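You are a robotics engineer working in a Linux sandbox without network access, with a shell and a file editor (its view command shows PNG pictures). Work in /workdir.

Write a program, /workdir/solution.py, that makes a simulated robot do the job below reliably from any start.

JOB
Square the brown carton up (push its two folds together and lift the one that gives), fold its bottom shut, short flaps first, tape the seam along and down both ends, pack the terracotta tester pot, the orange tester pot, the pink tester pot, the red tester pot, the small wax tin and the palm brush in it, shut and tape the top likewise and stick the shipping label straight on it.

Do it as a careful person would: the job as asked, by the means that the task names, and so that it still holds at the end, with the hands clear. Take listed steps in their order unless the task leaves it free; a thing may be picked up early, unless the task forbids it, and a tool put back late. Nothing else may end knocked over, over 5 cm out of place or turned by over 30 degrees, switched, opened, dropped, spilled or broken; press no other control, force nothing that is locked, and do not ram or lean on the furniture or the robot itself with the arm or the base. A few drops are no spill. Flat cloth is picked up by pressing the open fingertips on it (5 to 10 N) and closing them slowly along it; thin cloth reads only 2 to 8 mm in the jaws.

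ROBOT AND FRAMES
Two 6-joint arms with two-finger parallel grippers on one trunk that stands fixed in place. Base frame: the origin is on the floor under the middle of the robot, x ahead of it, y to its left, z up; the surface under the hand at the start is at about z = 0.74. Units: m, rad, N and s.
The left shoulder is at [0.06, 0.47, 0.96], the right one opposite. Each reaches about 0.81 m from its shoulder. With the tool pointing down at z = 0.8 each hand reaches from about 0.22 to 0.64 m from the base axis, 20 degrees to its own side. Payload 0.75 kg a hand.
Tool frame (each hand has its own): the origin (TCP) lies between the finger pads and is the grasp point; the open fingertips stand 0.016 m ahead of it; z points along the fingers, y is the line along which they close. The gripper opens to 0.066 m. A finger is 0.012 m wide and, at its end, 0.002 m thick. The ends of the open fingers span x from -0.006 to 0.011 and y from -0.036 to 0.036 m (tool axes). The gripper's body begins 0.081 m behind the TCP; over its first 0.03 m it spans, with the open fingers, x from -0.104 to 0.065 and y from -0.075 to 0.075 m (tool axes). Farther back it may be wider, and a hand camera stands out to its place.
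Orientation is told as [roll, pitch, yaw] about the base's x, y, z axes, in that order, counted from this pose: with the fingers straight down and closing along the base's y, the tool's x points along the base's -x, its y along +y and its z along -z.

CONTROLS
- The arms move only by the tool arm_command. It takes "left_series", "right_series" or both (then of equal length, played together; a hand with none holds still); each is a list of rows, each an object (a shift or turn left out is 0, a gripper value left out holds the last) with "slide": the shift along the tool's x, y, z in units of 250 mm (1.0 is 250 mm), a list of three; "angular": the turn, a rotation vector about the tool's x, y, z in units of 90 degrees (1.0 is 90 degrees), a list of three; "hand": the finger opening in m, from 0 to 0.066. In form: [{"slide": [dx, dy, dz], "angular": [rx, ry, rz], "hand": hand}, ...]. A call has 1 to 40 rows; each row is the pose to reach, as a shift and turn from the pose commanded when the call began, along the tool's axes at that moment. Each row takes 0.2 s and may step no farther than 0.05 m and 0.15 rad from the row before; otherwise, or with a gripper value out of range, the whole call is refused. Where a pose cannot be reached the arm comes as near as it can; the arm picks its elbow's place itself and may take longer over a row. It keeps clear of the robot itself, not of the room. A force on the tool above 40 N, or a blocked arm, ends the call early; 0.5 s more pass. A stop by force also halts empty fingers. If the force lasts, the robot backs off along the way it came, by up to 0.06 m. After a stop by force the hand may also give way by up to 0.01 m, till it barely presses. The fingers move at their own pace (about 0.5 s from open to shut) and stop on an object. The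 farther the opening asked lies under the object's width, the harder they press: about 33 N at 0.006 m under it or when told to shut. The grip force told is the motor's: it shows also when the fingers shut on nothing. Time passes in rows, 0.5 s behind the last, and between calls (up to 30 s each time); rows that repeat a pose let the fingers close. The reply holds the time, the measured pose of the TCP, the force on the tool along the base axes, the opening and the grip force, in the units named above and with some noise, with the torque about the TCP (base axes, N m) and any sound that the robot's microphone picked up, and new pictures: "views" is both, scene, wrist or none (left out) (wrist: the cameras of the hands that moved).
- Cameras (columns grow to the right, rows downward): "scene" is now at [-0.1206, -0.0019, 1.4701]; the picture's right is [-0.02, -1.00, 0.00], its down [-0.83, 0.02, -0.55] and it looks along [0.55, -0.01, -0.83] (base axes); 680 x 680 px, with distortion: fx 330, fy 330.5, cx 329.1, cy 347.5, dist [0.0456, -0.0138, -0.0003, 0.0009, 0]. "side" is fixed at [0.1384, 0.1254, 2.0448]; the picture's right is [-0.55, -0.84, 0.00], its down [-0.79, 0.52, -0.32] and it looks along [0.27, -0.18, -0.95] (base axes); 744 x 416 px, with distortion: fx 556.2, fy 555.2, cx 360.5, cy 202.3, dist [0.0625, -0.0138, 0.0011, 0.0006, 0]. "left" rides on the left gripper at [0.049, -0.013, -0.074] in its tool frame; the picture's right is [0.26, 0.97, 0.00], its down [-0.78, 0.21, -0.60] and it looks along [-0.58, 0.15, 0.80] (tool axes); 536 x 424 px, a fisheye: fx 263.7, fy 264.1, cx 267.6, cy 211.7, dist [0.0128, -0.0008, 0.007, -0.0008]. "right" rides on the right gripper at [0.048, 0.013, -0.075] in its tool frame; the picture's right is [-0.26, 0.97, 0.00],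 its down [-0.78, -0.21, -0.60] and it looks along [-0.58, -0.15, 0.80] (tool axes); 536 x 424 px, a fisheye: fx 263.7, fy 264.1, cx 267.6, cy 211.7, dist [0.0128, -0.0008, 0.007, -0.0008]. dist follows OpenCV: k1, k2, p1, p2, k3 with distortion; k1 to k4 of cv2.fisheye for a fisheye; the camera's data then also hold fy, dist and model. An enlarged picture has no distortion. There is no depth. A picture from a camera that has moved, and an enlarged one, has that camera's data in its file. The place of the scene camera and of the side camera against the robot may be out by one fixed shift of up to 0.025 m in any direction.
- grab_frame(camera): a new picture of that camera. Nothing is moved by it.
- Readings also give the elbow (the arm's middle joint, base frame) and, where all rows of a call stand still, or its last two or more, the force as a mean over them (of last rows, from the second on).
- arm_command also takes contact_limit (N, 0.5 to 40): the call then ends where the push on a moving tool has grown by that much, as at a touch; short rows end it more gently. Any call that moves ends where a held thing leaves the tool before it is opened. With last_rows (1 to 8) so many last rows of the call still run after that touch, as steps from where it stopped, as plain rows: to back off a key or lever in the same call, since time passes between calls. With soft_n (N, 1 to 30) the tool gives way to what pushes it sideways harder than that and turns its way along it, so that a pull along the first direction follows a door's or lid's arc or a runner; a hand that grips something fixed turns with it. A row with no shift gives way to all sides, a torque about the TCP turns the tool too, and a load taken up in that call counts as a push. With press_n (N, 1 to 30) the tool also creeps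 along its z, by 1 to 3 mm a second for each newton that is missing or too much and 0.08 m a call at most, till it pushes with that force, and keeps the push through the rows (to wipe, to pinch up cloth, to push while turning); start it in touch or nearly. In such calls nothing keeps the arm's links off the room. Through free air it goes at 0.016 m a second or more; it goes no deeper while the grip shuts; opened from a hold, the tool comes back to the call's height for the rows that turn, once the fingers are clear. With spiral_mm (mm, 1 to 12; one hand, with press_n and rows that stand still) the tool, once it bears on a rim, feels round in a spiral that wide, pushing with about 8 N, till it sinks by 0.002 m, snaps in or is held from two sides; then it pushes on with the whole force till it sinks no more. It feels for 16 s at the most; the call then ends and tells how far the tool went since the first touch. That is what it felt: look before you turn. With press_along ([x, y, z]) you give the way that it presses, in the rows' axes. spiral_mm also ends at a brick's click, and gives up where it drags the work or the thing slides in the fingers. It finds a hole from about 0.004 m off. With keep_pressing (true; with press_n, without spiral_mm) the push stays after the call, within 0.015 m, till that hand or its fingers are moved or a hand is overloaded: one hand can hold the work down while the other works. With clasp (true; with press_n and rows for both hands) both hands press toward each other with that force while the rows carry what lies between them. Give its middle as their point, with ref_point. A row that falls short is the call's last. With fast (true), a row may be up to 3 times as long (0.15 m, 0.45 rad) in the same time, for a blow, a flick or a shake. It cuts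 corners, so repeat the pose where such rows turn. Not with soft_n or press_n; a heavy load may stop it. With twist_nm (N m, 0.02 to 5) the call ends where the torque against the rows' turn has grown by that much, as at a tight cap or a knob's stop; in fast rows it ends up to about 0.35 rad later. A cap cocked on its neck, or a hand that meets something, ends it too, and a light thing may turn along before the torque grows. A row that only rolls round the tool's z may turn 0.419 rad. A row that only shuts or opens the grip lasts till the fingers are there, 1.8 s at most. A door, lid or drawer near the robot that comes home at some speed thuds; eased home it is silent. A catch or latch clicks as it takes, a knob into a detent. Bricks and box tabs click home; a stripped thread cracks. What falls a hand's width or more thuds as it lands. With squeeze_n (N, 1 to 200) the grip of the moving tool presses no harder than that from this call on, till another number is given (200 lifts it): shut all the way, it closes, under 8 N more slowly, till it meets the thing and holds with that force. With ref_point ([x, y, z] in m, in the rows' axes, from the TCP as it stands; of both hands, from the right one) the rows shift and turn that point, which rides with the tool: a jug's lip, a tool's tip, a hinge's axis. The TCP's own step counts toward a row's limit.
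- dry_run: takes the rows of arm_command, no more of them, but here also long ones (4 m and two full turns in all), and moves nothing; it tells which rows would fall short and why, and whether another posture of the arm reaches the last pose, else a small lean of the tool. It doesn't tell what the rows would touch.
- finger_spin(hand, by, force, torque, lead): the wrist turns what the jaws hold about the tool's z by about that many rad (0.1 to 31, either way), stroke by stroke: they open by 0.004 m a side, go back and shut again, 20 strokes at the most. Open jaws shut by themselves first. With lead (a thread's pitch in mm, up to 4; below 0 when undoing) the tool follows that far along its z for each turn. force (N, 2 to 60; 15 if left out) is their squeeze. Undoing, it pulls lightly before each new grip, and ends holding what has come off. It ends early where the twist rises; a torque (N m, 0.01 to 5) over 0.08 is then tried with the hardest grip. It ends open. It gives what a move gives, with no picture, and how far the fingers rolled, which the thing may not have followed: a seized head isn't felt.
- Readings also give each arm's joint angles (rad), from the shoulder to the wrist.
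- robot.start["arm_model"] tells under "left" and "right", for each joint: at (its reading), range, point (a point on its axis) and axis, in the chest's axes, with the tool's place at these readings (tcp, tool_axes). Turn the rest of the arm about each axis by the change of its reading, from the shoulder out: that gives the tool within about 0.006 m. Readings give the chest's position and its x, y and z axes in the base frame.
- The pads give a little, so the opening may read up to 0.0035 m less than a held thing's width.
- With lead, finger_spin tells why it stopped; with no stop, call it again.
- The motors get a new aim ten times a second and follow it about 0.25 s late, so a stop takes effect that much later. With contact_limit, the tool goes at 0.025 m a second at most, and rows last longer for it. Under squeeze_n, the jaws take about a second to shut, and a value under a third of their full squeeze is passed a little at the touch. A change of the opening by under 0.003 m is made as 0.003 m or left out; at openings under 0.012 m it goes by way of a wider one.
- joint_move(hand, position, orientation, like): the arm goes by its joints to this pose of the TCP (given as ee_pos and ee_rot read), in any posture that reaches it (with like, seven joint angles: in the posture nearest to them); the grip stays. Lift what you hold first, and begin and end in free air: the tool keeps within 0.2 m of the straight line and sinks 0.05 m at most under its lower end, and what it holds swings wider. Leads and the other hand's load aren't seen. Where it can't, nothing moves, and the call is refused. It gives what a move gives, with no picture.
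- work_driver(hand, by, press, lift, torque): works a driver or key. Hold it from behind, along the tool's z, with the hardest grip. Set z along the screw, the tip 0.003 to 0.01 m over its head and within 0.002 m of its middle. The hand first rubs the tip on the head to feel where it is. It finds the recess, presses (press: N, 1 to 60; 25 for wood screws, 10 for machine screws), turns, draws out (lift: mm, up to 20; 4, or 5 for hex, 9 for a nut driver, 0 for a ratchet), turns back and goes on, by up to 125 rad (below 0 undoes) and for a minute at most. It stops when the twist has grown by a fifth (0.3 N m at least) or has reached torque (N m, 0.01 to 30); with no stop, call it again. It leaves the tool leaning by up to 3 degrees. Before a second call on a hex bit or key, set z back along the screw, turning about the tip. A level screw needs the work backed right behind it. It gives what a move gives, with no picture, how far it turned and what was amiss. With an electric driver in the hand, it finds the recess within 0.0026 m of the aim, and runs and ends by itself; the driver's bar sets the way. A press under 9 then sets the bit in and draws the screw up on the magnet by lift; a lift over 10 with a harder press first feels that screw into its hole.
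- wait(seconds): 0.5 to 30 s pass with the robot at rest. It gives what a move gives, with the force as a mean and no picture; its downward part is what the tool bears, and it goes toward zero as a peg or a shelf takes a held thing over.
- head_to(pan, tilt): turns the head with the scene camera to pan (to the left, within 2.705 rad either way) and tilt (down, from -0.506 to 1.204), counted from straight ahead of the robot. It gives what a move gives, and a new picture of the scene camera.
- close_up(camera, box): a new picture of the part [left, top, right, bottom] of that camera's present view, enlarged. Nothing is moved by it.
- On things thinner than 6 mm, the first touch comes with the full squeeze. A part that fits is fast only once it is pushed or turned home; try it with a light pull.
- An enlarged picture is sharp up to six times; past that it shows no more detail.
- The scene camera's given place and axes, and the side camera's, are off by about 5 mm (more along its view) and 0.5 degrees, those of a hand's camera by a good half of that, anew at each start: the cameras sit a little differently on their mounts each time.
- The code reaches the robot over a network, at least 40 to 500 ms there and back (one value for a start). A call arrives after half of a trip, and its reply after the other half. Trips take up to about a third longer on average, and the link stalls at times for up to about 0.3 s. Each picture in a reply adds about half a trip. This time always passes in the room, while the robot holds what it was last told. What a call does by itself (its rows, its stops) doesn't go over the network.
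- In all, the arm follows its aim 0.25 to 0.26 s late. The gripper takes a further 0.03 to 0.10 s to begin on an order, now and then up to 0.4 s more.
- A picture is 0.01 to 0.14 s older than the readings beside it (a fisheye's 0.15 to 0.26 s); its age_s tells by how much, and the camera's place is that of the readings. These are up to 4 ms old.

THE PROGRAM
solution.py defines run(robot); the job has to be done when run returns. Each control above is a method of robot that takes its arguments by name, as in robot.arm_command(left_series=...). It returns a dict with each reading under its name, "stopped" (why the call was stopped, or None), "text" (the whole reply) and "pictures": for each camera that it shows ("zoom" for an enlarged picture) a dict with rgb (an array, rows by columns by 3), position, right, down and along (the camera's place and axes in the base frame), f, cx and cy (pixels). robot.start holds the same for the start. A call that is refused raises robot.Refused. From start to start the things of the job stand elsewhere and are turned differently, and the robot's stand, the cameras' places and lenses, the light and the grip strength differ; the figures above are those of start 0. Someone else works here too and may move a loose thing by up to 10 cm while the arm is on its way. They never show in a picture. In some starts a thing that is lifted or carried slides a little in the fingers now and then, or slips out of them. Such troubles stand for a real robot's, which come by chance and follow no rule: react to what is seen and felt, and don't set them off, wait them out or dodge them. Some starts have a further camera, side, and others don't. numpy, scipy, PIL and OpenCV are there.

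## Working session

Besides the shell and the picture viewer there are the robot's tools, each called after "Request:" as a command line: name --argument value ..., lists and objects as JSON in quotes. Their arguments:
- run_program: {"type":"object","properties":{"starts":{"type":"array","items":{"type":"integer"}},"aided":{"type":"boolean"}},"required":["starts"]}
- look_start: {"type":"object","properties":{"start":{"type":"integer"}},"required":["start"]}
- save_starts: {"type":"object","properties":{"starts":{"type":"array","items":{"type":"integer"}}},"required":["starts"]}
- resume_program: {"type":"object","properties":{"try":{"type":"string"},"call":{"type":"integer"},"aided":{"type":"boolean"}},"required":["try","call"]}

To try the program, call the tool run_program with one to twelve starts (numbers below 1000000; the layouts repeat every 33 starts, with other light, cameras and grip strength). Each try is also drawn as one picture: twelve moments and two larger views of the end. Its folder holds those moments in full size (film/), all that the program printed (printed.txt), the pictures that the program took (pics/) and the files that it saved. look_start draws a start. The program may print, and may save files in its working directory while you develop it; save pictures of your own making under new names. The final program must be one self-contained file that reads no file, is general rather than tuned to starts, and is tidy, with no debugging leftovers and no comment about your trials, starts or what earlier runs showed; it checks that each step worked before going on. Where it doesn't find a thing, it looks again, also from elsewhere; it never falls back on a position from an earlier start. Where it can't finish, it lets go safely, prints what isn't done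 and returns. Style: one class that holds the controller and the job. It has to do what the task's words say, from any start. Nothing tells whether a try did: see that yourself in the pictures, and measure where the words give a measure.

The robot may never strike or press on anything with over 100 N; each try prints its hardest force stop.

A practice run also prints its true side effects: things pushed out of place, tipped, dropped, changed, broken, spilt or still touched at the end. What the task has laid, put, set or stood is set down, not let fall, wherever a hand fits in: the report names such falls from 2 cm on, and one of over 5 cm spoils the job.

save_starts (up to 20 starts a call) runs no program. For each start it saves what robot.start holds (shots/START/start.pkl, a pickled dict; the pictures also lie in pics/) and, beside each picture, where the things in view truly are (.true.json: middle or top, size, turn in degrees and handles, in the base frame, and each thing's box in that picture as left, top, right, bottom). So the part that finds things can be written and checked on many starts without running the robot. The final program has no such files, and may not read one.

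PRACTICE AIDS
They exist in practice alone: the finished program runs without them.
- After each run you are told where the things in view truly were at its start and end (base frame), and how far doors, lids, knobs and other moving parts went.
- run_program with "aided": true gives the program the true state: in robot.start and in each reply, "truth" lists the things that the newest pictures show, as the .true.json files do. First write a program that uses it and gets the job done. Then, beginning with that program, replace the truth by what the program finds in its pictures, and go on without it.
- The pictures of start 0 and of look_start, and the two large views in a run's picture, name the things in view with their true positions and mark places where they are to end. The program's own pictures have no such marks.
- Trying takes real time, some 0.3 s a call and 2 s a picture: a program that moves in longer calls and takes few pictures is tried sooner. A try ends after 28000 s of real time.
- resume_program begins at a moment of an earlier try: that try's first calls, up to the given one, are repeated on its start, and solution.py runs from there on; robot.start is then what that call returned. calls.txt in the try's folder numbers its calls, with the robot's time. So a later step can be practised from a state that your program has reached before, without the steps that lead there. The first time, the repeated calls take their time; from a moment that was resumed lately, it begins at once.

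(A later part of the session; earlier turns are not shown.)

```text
truly, at the end (base frame, m): brown carton middle [0.371, -0.011, 0.792], turned -59.0 degrees; terracotta tester pot middle [0.35, -0.035, 0.769], turned -105.0 degrees; orange tester pot middle [0.269, -0.086, 0.769], turned -142.0 degrees; pink tester pot middle [0.375, -0.088, 0.773], turned 151.0 degrees; red tester pot middle [0.307, -0.133, 0.773], turned -129.0 degrees; small wax tin middle [0.306, 0.022, 0.761], turned 106.0 degrees; palm brush middle [0.235, -0.021, 0.778], turned -69.0 degrees; shipping label middle [0.641, 0.161, 0.815], turned -75.0 degrees; spindle middle [0.364, -0.716, 0.808], turned -135.0 degrees; spindle middle [0.365, -0.775, 0.808], turned -90.0 degrees; red tape gun middle [0.509, -0.639, 0.776], turned 23.0 degrees; cracked spindle middle [0.52, -0.803, 0.818], turned -90.0 degrees; brown carton right wall middle [0.359, -0.151, 0.792], turned to 88.7 degrees (shut 90.0, open 0.0); brown carton left wall middle [0.244, 0.041, 0.792], turned to 88.7 degrees (shut 90.0, open 0.0); brown carton right top flap middle [0.338, -0.116, 0.84], turned to 88.2 degrees (shut 90.0, open 0.0); brown carton left top flap middle [0.266, 0.007, 0.84], turned to 88.2 degrees (shut 90.0, open 0.0)
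truly, parts that move: brown carton left bottom flap turns from 90 (shut) to 0 (open) degrees: 0 at the start, 0 to 104.1 on the way, 89.7 at the end; brown carton left wall turns from 90 (shut) to 0 (open) degrees: 2 at the start, 2 to 134.7 on the way, 88.7 at the end; brown carton front bottom flap turns from 90 (shut) to 0 (open) degrees: 0 at the start, 0 to 90.3 on the way, 90 at the end; brown carton left top flap turns from 90 (shut) to 0 (open) degrees: 0 at the start, 0 to 102.7 on the way, 88.2 at the end; brown carton front top flap turns from 90 (shut) to 0 (open) degrees: 0 at the start, 0 to 90.3 on the way, 52.5 at the end; brown carton back bottom flap turns from 90 (shut) to 0 (open) degrees: 0 at the start, 0 to 90.3 on the way, 90 at the end; brown carton back wall turns from 90 (shut) to 0 (open) degrees: 178 at the start, 45.3 to 178 on the way, 91.3 at the end; brown carton back top flap turns from 90 (shut) to 0 (open) degrees: 0 at the start, 0 to 90.3 on the way, 52.5 at the end
stopped in row 5 (right hand): the held thing left the tool; the commanded pose is now the measured one; trying again
stopped in row 9 (right hand): the held thing left the tool; the commanded pose is now the measured one; trying again
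the right hand can't reach [ 0.622 -0.652  0.907]; trying again
the right hand can't reach [ 0.622 -0.653  0.907]; trying again
Stopped, as the right hand can't reach [ 0.622 -0.653  0.907]. Not done: taping the top; labelling.

start 17: the program ran to its end; ended at 1671 s after 807 calls; force stops 0; side effects: none; picture: runs/139_start17/film.png
truly, at the start (base frame, m): brown carton middle [0.48, -0.105, 0.742], turned -90.0 degrees; terracotta tester pot middle [0.313, -0.02, 0.766], turned -139.0 degrees; brown carton inside top [0.435, -0.105, 0.823], turned -90.0 degrees; orange tester pot middle [0.423, 0.21, 0.766], turned -6.0 degrees; pink tester pot middle [0.336, 0.102, 0.766], turned -94.0 degrees; red tester pot middle [0.351, 0.224, 0.766], turned 89.0 degrees; small wax tin middle [0.459, 0.082, 0.754], turned 91.0 degrees; palm brush middle [0.511, 0.21, 0.771], turned 144.0 degrees; shipping label middle [0.64, 0.125, 0.815], turned -90.0 degrees; brown carton left bottom flap middle [0.393, -0.075, 0.748], turned to 0.0 degrees (shut 90.0, open 0.0); brown carton front bottom flap middle [0.389, -0.105, 0.742], turned to 0.0 degrees (shut 90.0, open 0.0); brown carton back bottom flap middle [0.389, -0.265, 0.751], turned to 0.0 degrees (shut 90.0, open 0.0); brown carton left wall middle [0.48, -0.075, 0.748], turned to 2.0 degrees (shut 90.0, open 0.0); brown carton back wall middle [0.48, -0.265, 0.751], turned to 178.0 degrees (shut 90.0, open 0.0); label feeder middle [0.666, 0.125, 0.777], turned -90.0 degrees; brown carton left top flap middle [0.567, -0.075, 0.748], turned to 0.0 degrees (shut 90.0, open 0.0)
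truly, at the end (base frame, m): brown carton middle [0.469, -0.146, 0.792], turned -58.0 degrees; terracotta tester pot middle [0.438, -0.178, 0.769], turned -177.0 degrees; brown carton inside top [0.399, -0.189, 0.748], turned -58.0 degrees; orange tester pot middle [0.364, -0.218, 0.769], turned 105.0 degrees; pink tester pot middle [0.465, -0.221, 0.773], turned -167.0 degrees; red tester pot middle [0.4, -0.261, 0.773], turned -78.0 degrees; small wax tin middle [0.396, -0.119, 0.761], turned 108.0 degrees; palm brush middle [0.334, -0.156, 0.778], turned -121.0 degrees; shipping label middle [0.373, -0.207, 0.845], turned -146.0 degrees; spindle middle [0.415, -0.765, 0.808], turned -90.0 degrees; red tape gun middle [0.515, -0.515, 0.769], turned 11.0 degrees; brown carton right top flap middle [0.436, -0.253, 0.839], turned to 89.9 degrees (shut 90.0, open 0.0); brown carton back top flap middle [0.367, -0.215, 0.843], turned to 90.2 degrees (shut 90.0, open 0.0); brown carton back wall middle [0.332, -0.237, 0.792], turned to 92.0 degrees (shut 90.0, open 0.0); brown carton right wall middle [0.459, -0.287, 0.792], turned to 88.0 degrees (shut 90.0, open 0.0); spindle middle [0.415, -0.825, 0.808], turned -90.0 degrees
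truly, parts that move: brown carton left bottom flap turns from 90 (shut) to 0 (open) degrees: 0 at the start, 0 to 103.5 on the way, 89.7 at the end; brown carton front bottom flap turns from 90 (shut) to 0 (open) degrees: 0 at the start, -0.4 to 90.3 on the way, 90 at the end; brown carton back bottom flap turns from 90 (shut) to 0 (open) degrees: 0 at the start, 0 to 90.3 on the way, 90 at the end; brown carton left wall turns from 90 (shut) to 0 (open) degrees: 2 at the start, 2 to 135 on the way, 88 at the end; brown carton back wall turns from 90 (shut) to 0 (open) degrees: 178 at the start, 45 to 178 on the way, 92 at the end; brown carton left top flap turns from 90 (shut) to 0 (open) degrees: 0 at the start, 0 to 103.1 on the way, 89.9 at the end; brown carton front top flap turns from 90 (shut) to 0 (open) degrees: 0 at the start, -0.1 to 90.3 on the way, 90.2 at the end; brown carton right bottom flap turns from 90 (shut) to 0 (open) degrees: -0 at the start, -0 to 100.9 on the way, 89.7 at the end
The carton is packed, taped and labelled.

start 18: the program ran to its end; ended at 1594 s after 860 calls; force stops 0; side effects: none; picture: runs/139_start18/film.png
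truly, at the start (base frame, m): brown carton middle [0.452, -0.062, 0.742], turned -73.0 degrees; terracotta tester pot middle [0.406, 0.225, 0.766], turned 44.0 degrees; brown carton inside top [0.409, -0.075, 0.823], turned -73.0 degrees; orange tester pot middle [0.333, 0.061, 0.766], turned -178.0 degrees; pink tester pot middle [0.47, 0.101, 0.766], turned 97.0 degrees; red tester pot middle [0.353, 0.13, 0.766], turned -173.0 degrees; small wax tin middle [0.554, 0.167, 0.754], turned -56.0 degrees; palm brush middle [0.561, 0.282, 0.771], turned -89.0 degrees; shipping label middle [0.649, 0.166, 0.815], turned -92.0 degrees; brown carton left bottom flap middle [0.359, -0.058, 0.748], turned to 0.0 degrees (shut 90.0, open 0.0); brown carton front bottom flap middle [0.364, -0.088, 0.742], turned to 0.0 degrees (shut 90.0, open 0.0); brown carton left wall middle [0.443, -0.034, 0.748], turned to 2.0 degrees (shut 90.0, open 0.0); brown carton left top flap middle [0.527, -0.009, 0.748], turned to 0.0 degrees (shut 90.0, open 0.0); brown carton back bottom flap middle [0.41, -0.242, 0.751], turned to 0.0 degrees (shut 90.0, open 0.0); brown carton front top flap middle [0.539, -0.036, 0.742], turned to 0.0 degrees (shut 90.0, open 0.0); brown carton back wall middle [0.497, -0.216, 0.751], turned to 178.0 degrees (shut 90.0, open 0.0)
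truly, at the end (base frame, m): brown carton middle [0.463, -0.149, 0.792], turned -58.0 degrees; terracotta tester pot middle [0.433, -0.176, 0.769], turned -30.0 degrees; orange tester pot middle [0.355, -0.225, 0.769], turned -28.0 degrees; pink tester pot middle [0.46, -0.221, 0.773], turned -2.0 degrees; red tester pot middle [0.395, -0.269, 0.773], turned 5.0 degrees; small wax tin middle [0.39, -0.115, 0.761], turned -112.0 degrees; palm brush middle [0.326, -0.162, 0.778], turned -23.0 degrees; shipping label middle [0.366, -0.207, 0.845], turned -147.0 degrees; spindle middle [0.415, -0.715, 0.808], turned -90.0 degrees; brown carton right top flap middle [0.432, -0.256, 0.839], turned to 89.9 degrees (shut 90.0, open 0.0); spindle middle [0.415, -0.775, 0.808], turned -90.0 degrees; brown carton back top flap middle [0.362, -0.219, 0.843], turned to 90.2 degrees (shut 90.0, open 0.0); brown carton back wall middle [0.328, -0.241, 0.792], turned to 92.2 degrees (shut 90.0, open 0.0); brown carton right wall middle [0.455, -0.29, 0.792], turned to 87.8 degrees (shut 90.0, open 0.0); brown carton back bottom flap middle [0.362, -0.219, 0.742], turned to 90.0 degrees (shut 90.0, open 0.0); brown carton front top flap middle [0.429, -0.171, 0.843], turned to 90.2 degrees (shut 90.0, open 0.0)
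truly, parts that move: brown carton left bottom flap turns from 90 (shut) to 0 (open) degrees: 0 at the start, 0 to 105.6 on the way, 89.7 at the end; brown carton front bottom flap turns from 90 (shut) to 0 (open) degrees: 0 at the start, -0.3 to 90.3 on the way, 90 at the end; brown carton left wall turns from 90 (shut) to 0 (open) degrees: 2 at the start, 2 to 134.6 on the way, 87.8 at the end; brown carton left top flap turns from 90 (shut) to 0 (open) degrees: 0 at the start, 0 to 104.4 on the way, 89.9 at the end; brown carton back bottom flap turns from 90 (shut) to 0 (open) degrees: 0 at the start, 0 to 90.3 on the way, 90 at the end; brown carton front top flap turns from 90 (shut) to 0 (open) degrees: 0 at the start, -0.1 to 90.3 on the way, 90.2 at the end; brown carton back wall turns from 90 (shut) to 0 (open) degrees: 178 at the start, 45.4 to 178 on the way, 92.2 at the end; brown carton right bottom flap turns from 90 (shut) to 0 (open) degrees: -0 at the start, -0 to 101.2 on the way, 89.7 at the end
The carton is packed, taped and labelled.

start 19: the program ran to its end; ended at 1652 s after 797 calls; force stops 0; side effects: none; picture: runs/139_start19/film.png
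truly, at the start (base frame, m): brown carton middle [0.43, -0.155, 0.742], turned -90.0 degrees; terracotta tester pot middle [0.276, 0.054, 0.766], turned -4.0 degrees; brown carton inside top [0.385, -0.155, 0.823], turned -90.0 degrees; orange tester pot middle [0.308, 0.147, 0.766], turned 134.0 degrees; pink tester pot middle [0.346, 0.011, 0.766], turned 28.0 degrees; red tester pot middle [0.451, 0.173, 0.766], turned -95.0 degrees; small wax tin middle [0.498, 0.091, 0.754], turned 25.0 degrees; palm brush middle [0.497, 0.012, 0.771], turned -65.0 degrees; shipping label middle [0.59, 0.075, 0.815], turned -90.0 degrees; brown carton left bottom flap middle [0.343, -0.125, 0.748], turned to 0.0 degrees (shut 90.0, open 0.0); brown carton front bottom flap middle [0.339, -0.155, 0.742], turned to 0.0 degrees (shut 90.0, open 0.0); brown carton back bottom flap middle [0.339, -0.315, 0.751], turned to 0.0 degrees (shut 90.0, open 0.0); brown carton left wall middle [0.43, -0.125, 0.748], turned to 2.0 degrees (shut 90.0, open 0.0); label feeder middle [0.616, 0.075, 0.777], turned -90.0 degrees; brown carton back wall middle [0.43, -0.315, 0.751], turned to 178.0 degrees (shut 90.0, open 0.0); brown carton left top flap middle [0.517, -0.125, 0.748], turned to 0.0 degrees (shut 90.0, open 0.0)
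truly, at the end (base frame, m): brown carton middle [0.464, -0.153, 0.792], turned -59.0 degrees; terracotta tester pot middle [0.438, -0.181, 0.769], turned -67.0 degrees; orange tester pot middle [0.358, -0.225, 0.769], turned -75.0 degrees; pink tester pot middle [0.465, -0.231, 0.773], turned -8.0 degrees; red tester pot middle [0.395, -0.27, 0.773], turned 94.0 degrees; small wax tin middle [0.395, -0.114, 0.761], turned 3.0 degrees; palm brush middle [0.33, -0.164, 0.778], turned 55.0 degrees; shipping label middle [0.366, -0.209, 0.845], turned -147.0 degrees; red tape gun middle [0.467, -0.57, 0.769], turned 10.0 degrees; brown carton right top flap middle [0.43, -0.258, 0.839], turned to 89.9 degrees (shut 90.0, open 0.0); brown carton back top flap middle [0.36, -0.219, 0.843], turned to 90.2 degrees (shut 90.0, open 0.0); brown carton back wall middle [0.325, -0.24, 0.792], turned to 91.6 degrees (shut 90.0, open 0.0); brown carton right wall middle [0.452, -0.293, 0.792], turned to 88.4 degrees (shut 90.0, open 0.0); spindle middle [0.365, -0.815, 0.808], turned -90.0 degrees; brown carton back bottom flap middle [0.36, -0.219, 0.742], turned to 90.0 degrees (shut 90.0, open 0.0); spindle middle [0.365, -0.875, 0.808], turned -90.0 degrees
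truly, parts that move: brown carton left bottom flap turns from 90 (shut) to 0 (open) degrees: 0 at the start, 0 to 104.9 on the way, 89.7 at the end; brown carton front bottom flap turns from 90 (shut) to 0 (open) degrees: 0 at the start, 0 to 90.3 on the way, 90 at the end; brown carton back bottom flap turns from 90 (shut) to 0 (open) degrees: 0 at the start, 0 to 90.3 on the way, 90 at the end; brown carton left wall turns from 90 (shut) to 0 (open) degrees: 2 at the start, 2 to 134.5 on the way, 88.4 at the end; brown carton back wall turns from 90 (shut) to 0 (open) degrees: 178 at the start, 45.5 to 178 on the way, 91.6 at the end; brown carton left top flap turns from 90 (shut) to 0 (open) degrees: 0 at the start, -0.2 to 102 on the way, 89.9 at the end; brown carton front top flap turns from 90 (shut) to 0 (open) degrees: 0 at the start, -0.6 to 90.3 on the way, 90.2 at the end; brown carton back top flap turns from 90 (shut) to 0 (open) degrees: 0 at the start, -0.4 to 90.3 on the way, 90.2 at the end
The carton is packed, taped and labelled.
```

```bash
cd /workdir; cp -r src src_bak139; for s in 14 4; do echo == $s; sed -n '/> fold_short_flaps/,$p' runs/139_start$s/log.txt | grep -v "seeks\|leans" | cut -c1-150 | head -36; done
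```

```text
== 14
#220 t=453 real=360 > fold_short_flaps
#227 t=472 real=372 > fold_long_flaps
#237 t=493 real=394 > hold_seam
  #245 box [ 0.391 -0.182  0.922] -59.8 q 93/10 skew 3.1 (90, 90) 0 False err -1 -1 0 0.8 n4
  @245 brown carton [0.32, -0.221, 0.871] y-60.0 t90 | Bb=90 Bw=92 Fb=90 Lb=90 Lt=0 Lw=88 Rb=90
#245 t=514 real=417 > take_gun
  #248 gun [ 0.437 -0.542  3.557] 
  #253 confirm [-4 -1] q 0.69 err [-2 -3]
   #257 ['stopped in row 7 (right hand): the held thing left the tool; the commanded pose is now the measured one']
#257 !! take_gun: stopped in row 7 (right hand): the held thing left the tool; the commanded pose is now the measured one
#257 t=533 real=441 > let_go right
#261 t=540 real=448 > take_gun
  #264 gun [ 0.452 -0.531  4.564] 
  #269 confirm [-4 -1] q 0.69 err [-2 -4]
#274 t=561 real=476 > start_strip
  hold q 0.86 40.3 [-4  0  0]
  #279 [161  22   6] true [160  21  10] ax [-4 -3] lean 53 rot [ 0  0 -1] F [ 9  6 -5] box 1 o21.6
#293 !! start_strip: the tape didn't take on the box
#293 t=601 real=527 > let_go right
#297 t=614 real=542 > put_gun_back
#312 t=652 real=583 > take_gun
  #315 gun [ 0.438 -0.542  3.095] 
  #320 confirm [-4 -1] q 0.69 err [-1 -3]
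#325 t=674 real=611 > start_strip
  hold q 0.82 43.3 [-5  3  1]
  #330 [160  34   7] true [163  33   6] ax [-6 -4] lean 52 rot [ 0 -1  0] F [10  6 -5] box -56 o21.6
#345 !! start_strip: the tape didn't take on the box
#345 t=715 real=660 > let_go right
#349 t=728 real=675 > put_gun_back
#364 t=764 real=715 > take_gun
  #367 gun [ 0.438 -0.54   4.532] 
  #372 confirm [-3 -1] q 0.69 err [-2 -4]
#377 t=785 real=746 > start_strip
  hold q 0.85 41.5 [-4  2  1]
  #382 [160  26   7] true [161  28   8] ax [-6 -3] lean 52 rot [1 0 0] F [10  6 -5] box -57 o21.6
#396 !! start_strip: the tape didn't take on the box
== 4
#176 t=439 real=344 > fold_short_flaps
#183 t=458 real=356 > fold_long_flaps
#193 t=480 real=378 > hold_seam
  #201 box [ 0.389 -0.183  0.922] -59.8 q 92/2 skew 3.8 (90, 90) 0 False err -3 -3 0 0.1 n4
  @201 brown carton [0.32, -0.223, 0.871] y-60.0 t90 | Bb=90 Bw=92 Fb=90 Lb=90 Lt=0 Lw=88 Rb=90
#201 t=501 real=401 > take_gun
  #204 gun [ 0.505 -0.54   7.092] 
  #209 confirm [ 3 -2] q 0.66 err [ 0 -3]
   #213 ['stopped in row 9 (right hand): the held thing left the tool; the commanded pose is now the measured one']
#213 !! take_gun: stopped in row 9 (right hand): the held thing left the tool; the commanded pose is now the measured one
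#213 t=521 real=426 > let_go right
#217 t=528 real=431 > take_gun
  #220 gun [ 0.495 -0.554 10.999] 
  #225 confirm [ 4 -2] q 0.65 err [ 0 -3]
#230 t=548 real=458 > start_strip
  hold q 0.85 40.8 [ 1 -5  0]
  #235 [170  24   3] true [168  26   8] ax [-5 -3] lean 52 rot [0 0 0] F [10  7 -5] box 3 o21.8
#249 !! start_strip: the tape didn't take on the box
#249 t=588 real=515 > let_go right
#253 t=601 real=533 > put_gun_back
#268 t=638 real=577 > take_gun
  #271 gun [ 0.505 -0.542  8.004] 
  #276 confirm [ 3 -3] q 0.68 err [ 0 -3]
#281 t=658 real=602 > start_strip
  hold q 0.85 38.9 [ 1 -8 -3]
  #286 [170  16   2] true [168  15   8] ax [-3 -2] lean 52 rot [ 0 -1  0] F [ 9  8 -5] box -61 o21.8
#300 !! start_strip: the tape didn't take on the box
#300 t=698 real=655 > let_go right
#304 t=711 real=672 > put_gun_back
#319 t=749 real=715 > take_gun
  #322 gun [ 0.509 -0.544  7.284] 
  #327 confirm [ 0 -2] q 0.64 err [-3 -2]
#332 t=769 real=741 > start_strip
  hold q 0.83 41.3 [-2 -4  0]
  #337 [166  26   3] true [165  26   9] ax [-4 -4] lean 53 rot [-1 -1 -1] F [ 9  7 -6] box -62 o21.8
#351 !! start_strip: the tape didn't take on the box
```

```bash
cd /workdir && for s in 16 22; do echo == $s; tac runs/139_start$s/log.txt | sed '/> fold_short_flaps/q' | tac | grep -v "seeks\|leans\|let_go" | cut -c1-150 | head -34; done
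```

```text
== 16
#657 t=1180 real=1078 > fold_short_flaps
#664 t=1200 real=1093 > fold_long_flaps
#674 t=1221 real=1122 > hold_seam
  #682 box [ 0.398 -0.188  0.843] -59.6 q 97/3 skew -2.3 (90, 90) 90 False err -2 5 0 -0.2 n4
  @682 brown carton [0.464, -0.149, 0.792] y-59.0 t90 | Bt=90 Bw=91 Ft=90 Lb=90 Lt=90 Lw=89 Rt=90
#682 t=1243 real=1153 > take_gun
  #685 gun [ 0.497 -0.53  14.783] 
  #690 confirm [2 1] q 0.67 err [ 5 -1]
   #694 ['stopped in row 5 (right hand): the held thing left the tool; the commanded pose is now the measured one']
#694 !! take_gun: stopped in row 5 (right hand): the held thing left the tool; the commanded pose is now the measured one
#698 t=1270 real=1194 > take_gun
  #701 gun [ 0.502 -0.524 15.59 ] 
  #706 confirm [2 1] q 0.68 err [ 5 -1]
#711 t=1291 real=1228 > start_strip
  hold q 0.88 38.5 [-2 -4 -2]
  #716 [165  14   2] true [164  12   4] ax [-4 -2] lean 52 rot [0 0 0] F [ 8  5 -9] box 1 o21.8 rip rip snap
#730 t=1330 real=1292 > finish_strip
   #740 heard ['snap']
#763 t=1399 real=1387 > put_gun_back
  taped 0.0 0.1134
  taped 0.0 top
  taped 0.0 -0.1134
  #791 box [ 0.305 -0.054  0.843] -59.4 q 27/22 68/27 68/26 83/27 77/81 skew 0.1 (50, 60) 90 False 
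  @791 brown carton [0.371, -0.011, 0.792] y-59.0 t90 | red tape gun [0.533, -0.506, 0.769] y17.0 t0 | Lw=89 Rt=88 Rw=89
#796 t=1472 real=1441 > hold_seam
  #804 box [ 0.31  -0.048  0.843] -64.2 q 86/43 skew -5.5 (90, 90) 90 False err -1 11 0 -5.4 n4
  @804 brown carton [0.371, -0.011, 0.792] y-59.0 t90 | Bt=90 Bw=91 Ft=90 Lb=90 Lt=90 Lw=89 Rt=90
#804 t=1493 real=1471 > take_gun
  #807 gun [ 0.504 -0.534 17.352] 
  #812 confirm [2 1] q 0.67 err [ 6 -1]
#817 t=1514 real=1505 > start_strip
   #818 ['stopped in row 9 (right hand): the held thing left the tool; the commanded pose is now the measured one']
#818 !! start_strip: stopped in row 9 (right hand): the held thing left the tool; the commanded pose is now the measured one
#822 t=1524 real=1518 > take_gun
== 22
#761 t=1308 real=1126 > fold_short_flaps
#768 t=1327 real=1140 > fold_long_flaps
#778 t=1347 real=1170 > hold_seam
  #786 box [ 0.422 -0.224  0.843] -69.0 q 94/5 skew -4.1 (90, 90) 90 False err -4 -2 0 -0.1 n4
  @786 brown carton [0.501, -0.195, 0.792] y-69.0 t90 | Bt=90 Bw=92 Ft=90 Lb=90 Lt=90 Lw=88 Rt=90
#786 t=1368 real=1199 > take_gun
  #789 gun [ 0.475 -0.445  9.855] 
  #794 confirm [ 3 -4] q 0.69 err [-1 -3]
#799 t=1390 real=1233 > start_strip
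  hold q 0.85 39.1 [ -2 -10  -3]
  #804 [169  14  -2] true [166  13   9] ax [-3 -2] lean 53 rot [ 0 -1 -2] F [ 8  7 -9] box 3 o21.7 rip rip snap
#818 t=1430 real=1299 > finish_strip
#819 !! finish_strip: the left hand can't reach [ 0.466 -0.134  0.885]
   #827 heard ['snap']
#827 t=1452 real=1330 > put_gun_back
  taped 0.23 top
  taped 0.0 -0.1134
  #855 box [ 0.422 -0.226  0.843] -68.8 q 75/16 74/17 80/0 92/0 94/0 skew -1.1 (90, 90) 90 False err -3 -3 0 0.0 n2
  @855 brown carton [0.501, -0.195, 0.792] y-69.0 t90 | red tape gun [0.521, -0.426, 0.769] y10.0 t0 | Bt=90 Bw=92 Rt=90 Rw=88
#860 t=1517 real=1381 > hold_seam
  #868 box [ 0.422 -0.223  0.843] -69.1 q 94/3 skew -3.7 (90, 90) 90 False err -5 -2 0 -0.3 n4
  @868 brown carton [0.501, -0.195, 0.792] y-69.0 t90 | Bt=90 Bw=92 Ft=90 Lb=90 Lt=90 Lw=88 Rt=90
#868 t=1537 real=1408 > take_gun
  #871 gun [ 0.48  -0.446  9.2  ] 
  #876 confirm [ 3 -4] q 0.68 err [-2 -2]
#881 t=1558 real=1446 > start_strip
  hold q 0.85 39.3 [-2 -8 -4]
  #886 [168  15  -1] true [167  17   9] ax [-3 -2] lean 53 rot [ 0 -1 -2] F [ 8  6 -8] box 4 o21.7 rip rip snap
#900 t=1598 real=1515 > finish_strip
#901 !! finish_strip: the left hand can't reach [ 0.466 -0.132  0.885]
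   #909 heard ['snap']
#909 t=1620 real=1545 > put_gun_back
  taped 0.23 top
  taped 0.0 -0.1134
```

```bash
cd /workdir && wc -l src/*.py && cat src/70_job.py
```

```text
   339 src/10_geom.py
   171 src/20_see.py
   197 src/25_fit.py
   219 src/30_ctrl.py
   215 src/40_look.py
   125 src/45_carry.py
   185 src/50_square.py
    66 src/55_flaps.py
   199 src/60_tape.py
    82 src/65_pack.py
   151 src/70_job.py
  1949 total

    # ------------------------------------------------------------------ the job

    def put_back(self, hand, name, place, R):
        """Sets a carried thing down where it was taken from; notes one that slipped out over the box."""
        self.upset = True
        if self.opening(hand) > 0.02:
            self.shift(hand, lift_over(*self.aim[hand], self.box_ground()) * Z, speed=0.08)
            self.put(hand, name, place, R)
        elif clearance(level_of(self.aim[hand][0], TABLE)[None], self.box_ground()) < 0.05:
            self.slipped = name
        self.carried = None

    def set_down(self, hand):
        if hand == "right" and self.in_hand and self.opening(hand) > 0.01:
            if abs(self.aim[hand][1][2] @ self.in_hand[1][2]) < 0.7:
                self.raise_gun()
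            self.put_gun_back()
        elif self.carried and self.carried[0] == hand:
            self.put_back(*self.carried)

    def let_go(self, hand):
        """Sets down what a hand holds and takes it clear."""
        self.attempt(self.set_down, hand, hands=())
        self.contact[hand] = TIP
        self.in_hand = None if hand == "right" else self.in_hand
        self.ease(hand)
        p, R = self.aim[hand]
        clear = p - 0.06 * max(0.7 + R[2, 2], 0) * R[:, 2]
        for goal in (clear + 0.01 * Z, level_of(clear, max(p[2], 0.96))):
            with contextlib.suppress(RuntimeError):
                self.move(hand, goal, opening=min(self.opening(hand) + 0.008, OPEN), push=0, speed=0.08, squeeze_n=200)
        self.park(hand)

    def attempt(self, step, *arguments, hands=HANDS, tries=3):
        """Runs a step; after a trouble the hands let go and it begins anew."""
        for left in range(tries)[::-1]:
            try:
                return step(*arguments)
            except RuntimeError as trouble:
                if not left:
                    raise
                print(f"{trouble}; trying again")
                for hand in hands:
                    self.let_go(hand)

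    def look_round(self):
        self.survey()
        self.find_gun()
        self.gun_home = self.gun
        self.find_label()

    def square_up(self, pokes):
        tube, opened = Shape(UNFOLDED, 0, True), False
        if self.rim is not None:
            with contextlib.suppress(RuntimeError):
                opened = self.find_box(tube) and self.skew < 75
        if not opened:
            self.rim, self.box = None, []
            self.make_room()
            self.open_carton(next(pokes))
        elif self.skew > 12:
            self.reopen_carton()
        self.find_box(tube)
        if abs(self.skew) > 12:
            raise RuntimeError("the carton didn't stay square")

    def set_upright(self, lower):
        """Brings the carton into the work place with its open end up: onto its lower flaps, or over its side onto its shut bottom."""
        shapes = [Shape(SHUT, 0)] * (lower == 90) + [Shape(UNFOLDED, lower, True), Shape(UNFOLDED, lower)]
        expected = 0
        for _ in range(6):
            shape = self.find_box(shapes[expected], *shapes[:expected], *shapes[expected + 1:])
            off = np.linalg.norm((self.rim - WORK)[:2]) / 0.025 + abs(bearing(self.axis) - WORK[2]) / 12
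            if shape == shapes[-1] and off < 1.2:
                return
            if shape.upper == SHUT:
                self.lay_down()
            else:
                self.stand_up(shape)
            self.park()
            expected = min(shapes.index(shape) + 1, len(shapes) - 1)
        raise RuntimeError("the carton doesn't stand in the work place")

    def shut(self, lower):
        """Folds the upper flaps, or presses those down that are folded already, and leaves the left hand on the seam."""
        if self.find_box(*(Shape(upper, lower) for upper in (UNFOLDED, SHORT_SPRUNG, ALL_SPRUNG, SHUT))).upper in (UNFOLDED, SHORT_SPRUNG):
            self.fold_short_flaps()
            self.fold_long_flaps()
        else:
            self.swing({"left": [reaching("left", self.on_box(-0.2, 0, 0.08), 70)], "right": [self.over_seam(-0.01, 0.09)]}, OPEN)
        self.press_seam()
        self.hold_seam()
        self.park("right")
        self.find_box(Shape(SHUT, lower))

    def begin_taping(self):
        self.take_gun()
        self.start_strip()

    def tape(self, lower):
        """Lays a strip over the held seam, and another one where that isn't whole."""
        for again in range(3):
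            if again:
                self.attempt(self.shut, lower)
            self.attempt(self.begin_taping, hands=["right"], tries=4)
            try:
                self.finish_strip()
            except RuntimeError as trouble:
                print(trouble)
                self.let_go("left")
            self.let_go("right")
            self.attempt(self.tidy_gun, hands=["right"], tries=4)
            if self.strip_whole():
                return
        raise RuntimeError("the tape doesn't lie as it should")

    def pack_things(self):
        for _ in range(4 * len(THINGS)):
            self.park()
            self.find_box(Shape(UNFOLDED, 90))
            self.find_things()
            if not self.things:
                return
            self.pack(next(name for name in THINGS if name in self.things))
        raise RuntimeError("a thing stays out of the right hand's reach")

    def steps(self):
        attempt = self.attempt
        return {"finding the carton, the tape gun and the label": [self.take_hold, lambda: attempt(self.look_round)],
                "squaring the carton up": [lambda: attempt(self.square_up, itertools.cycle((0.009, 0.0105, 0.0075, 0.012)), tries=8)],
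                "folding the bottom shut": [lambda: attempt(self.set_upright, 0), lambda: attempt(self.shut, 0)],
                "taping the bottom": [lambda: self.tape(0)],
                "packing": [lambda: attempt(self.set_upright, 90), lambda: attempt(self.pack_things, tries=8)],
                "shutting the top": [lambda: attempt(self.shut, 90)],
                "taping the top": [lambda: self.tape(90)],
                "labelling": [lambda: attempt(self.stick_label)]}

    def work(self):
        steps = self.steps()
        try:
            for name in list(steps):
                for part in steps[name]:
                    part()
                del steps[name]
            print("The carton is packed, taped and labelled.")
        except (RuntimeError, self.robot.Refused) as trouble:
            print(f"Stopped, as {trouble}. Not done: {'; '.join(steps)}.")
            for hand in HANDS:
                with contextlib.suppress(RuntimeError, self.robot.Refused):
                    self.let_go(hand)
```

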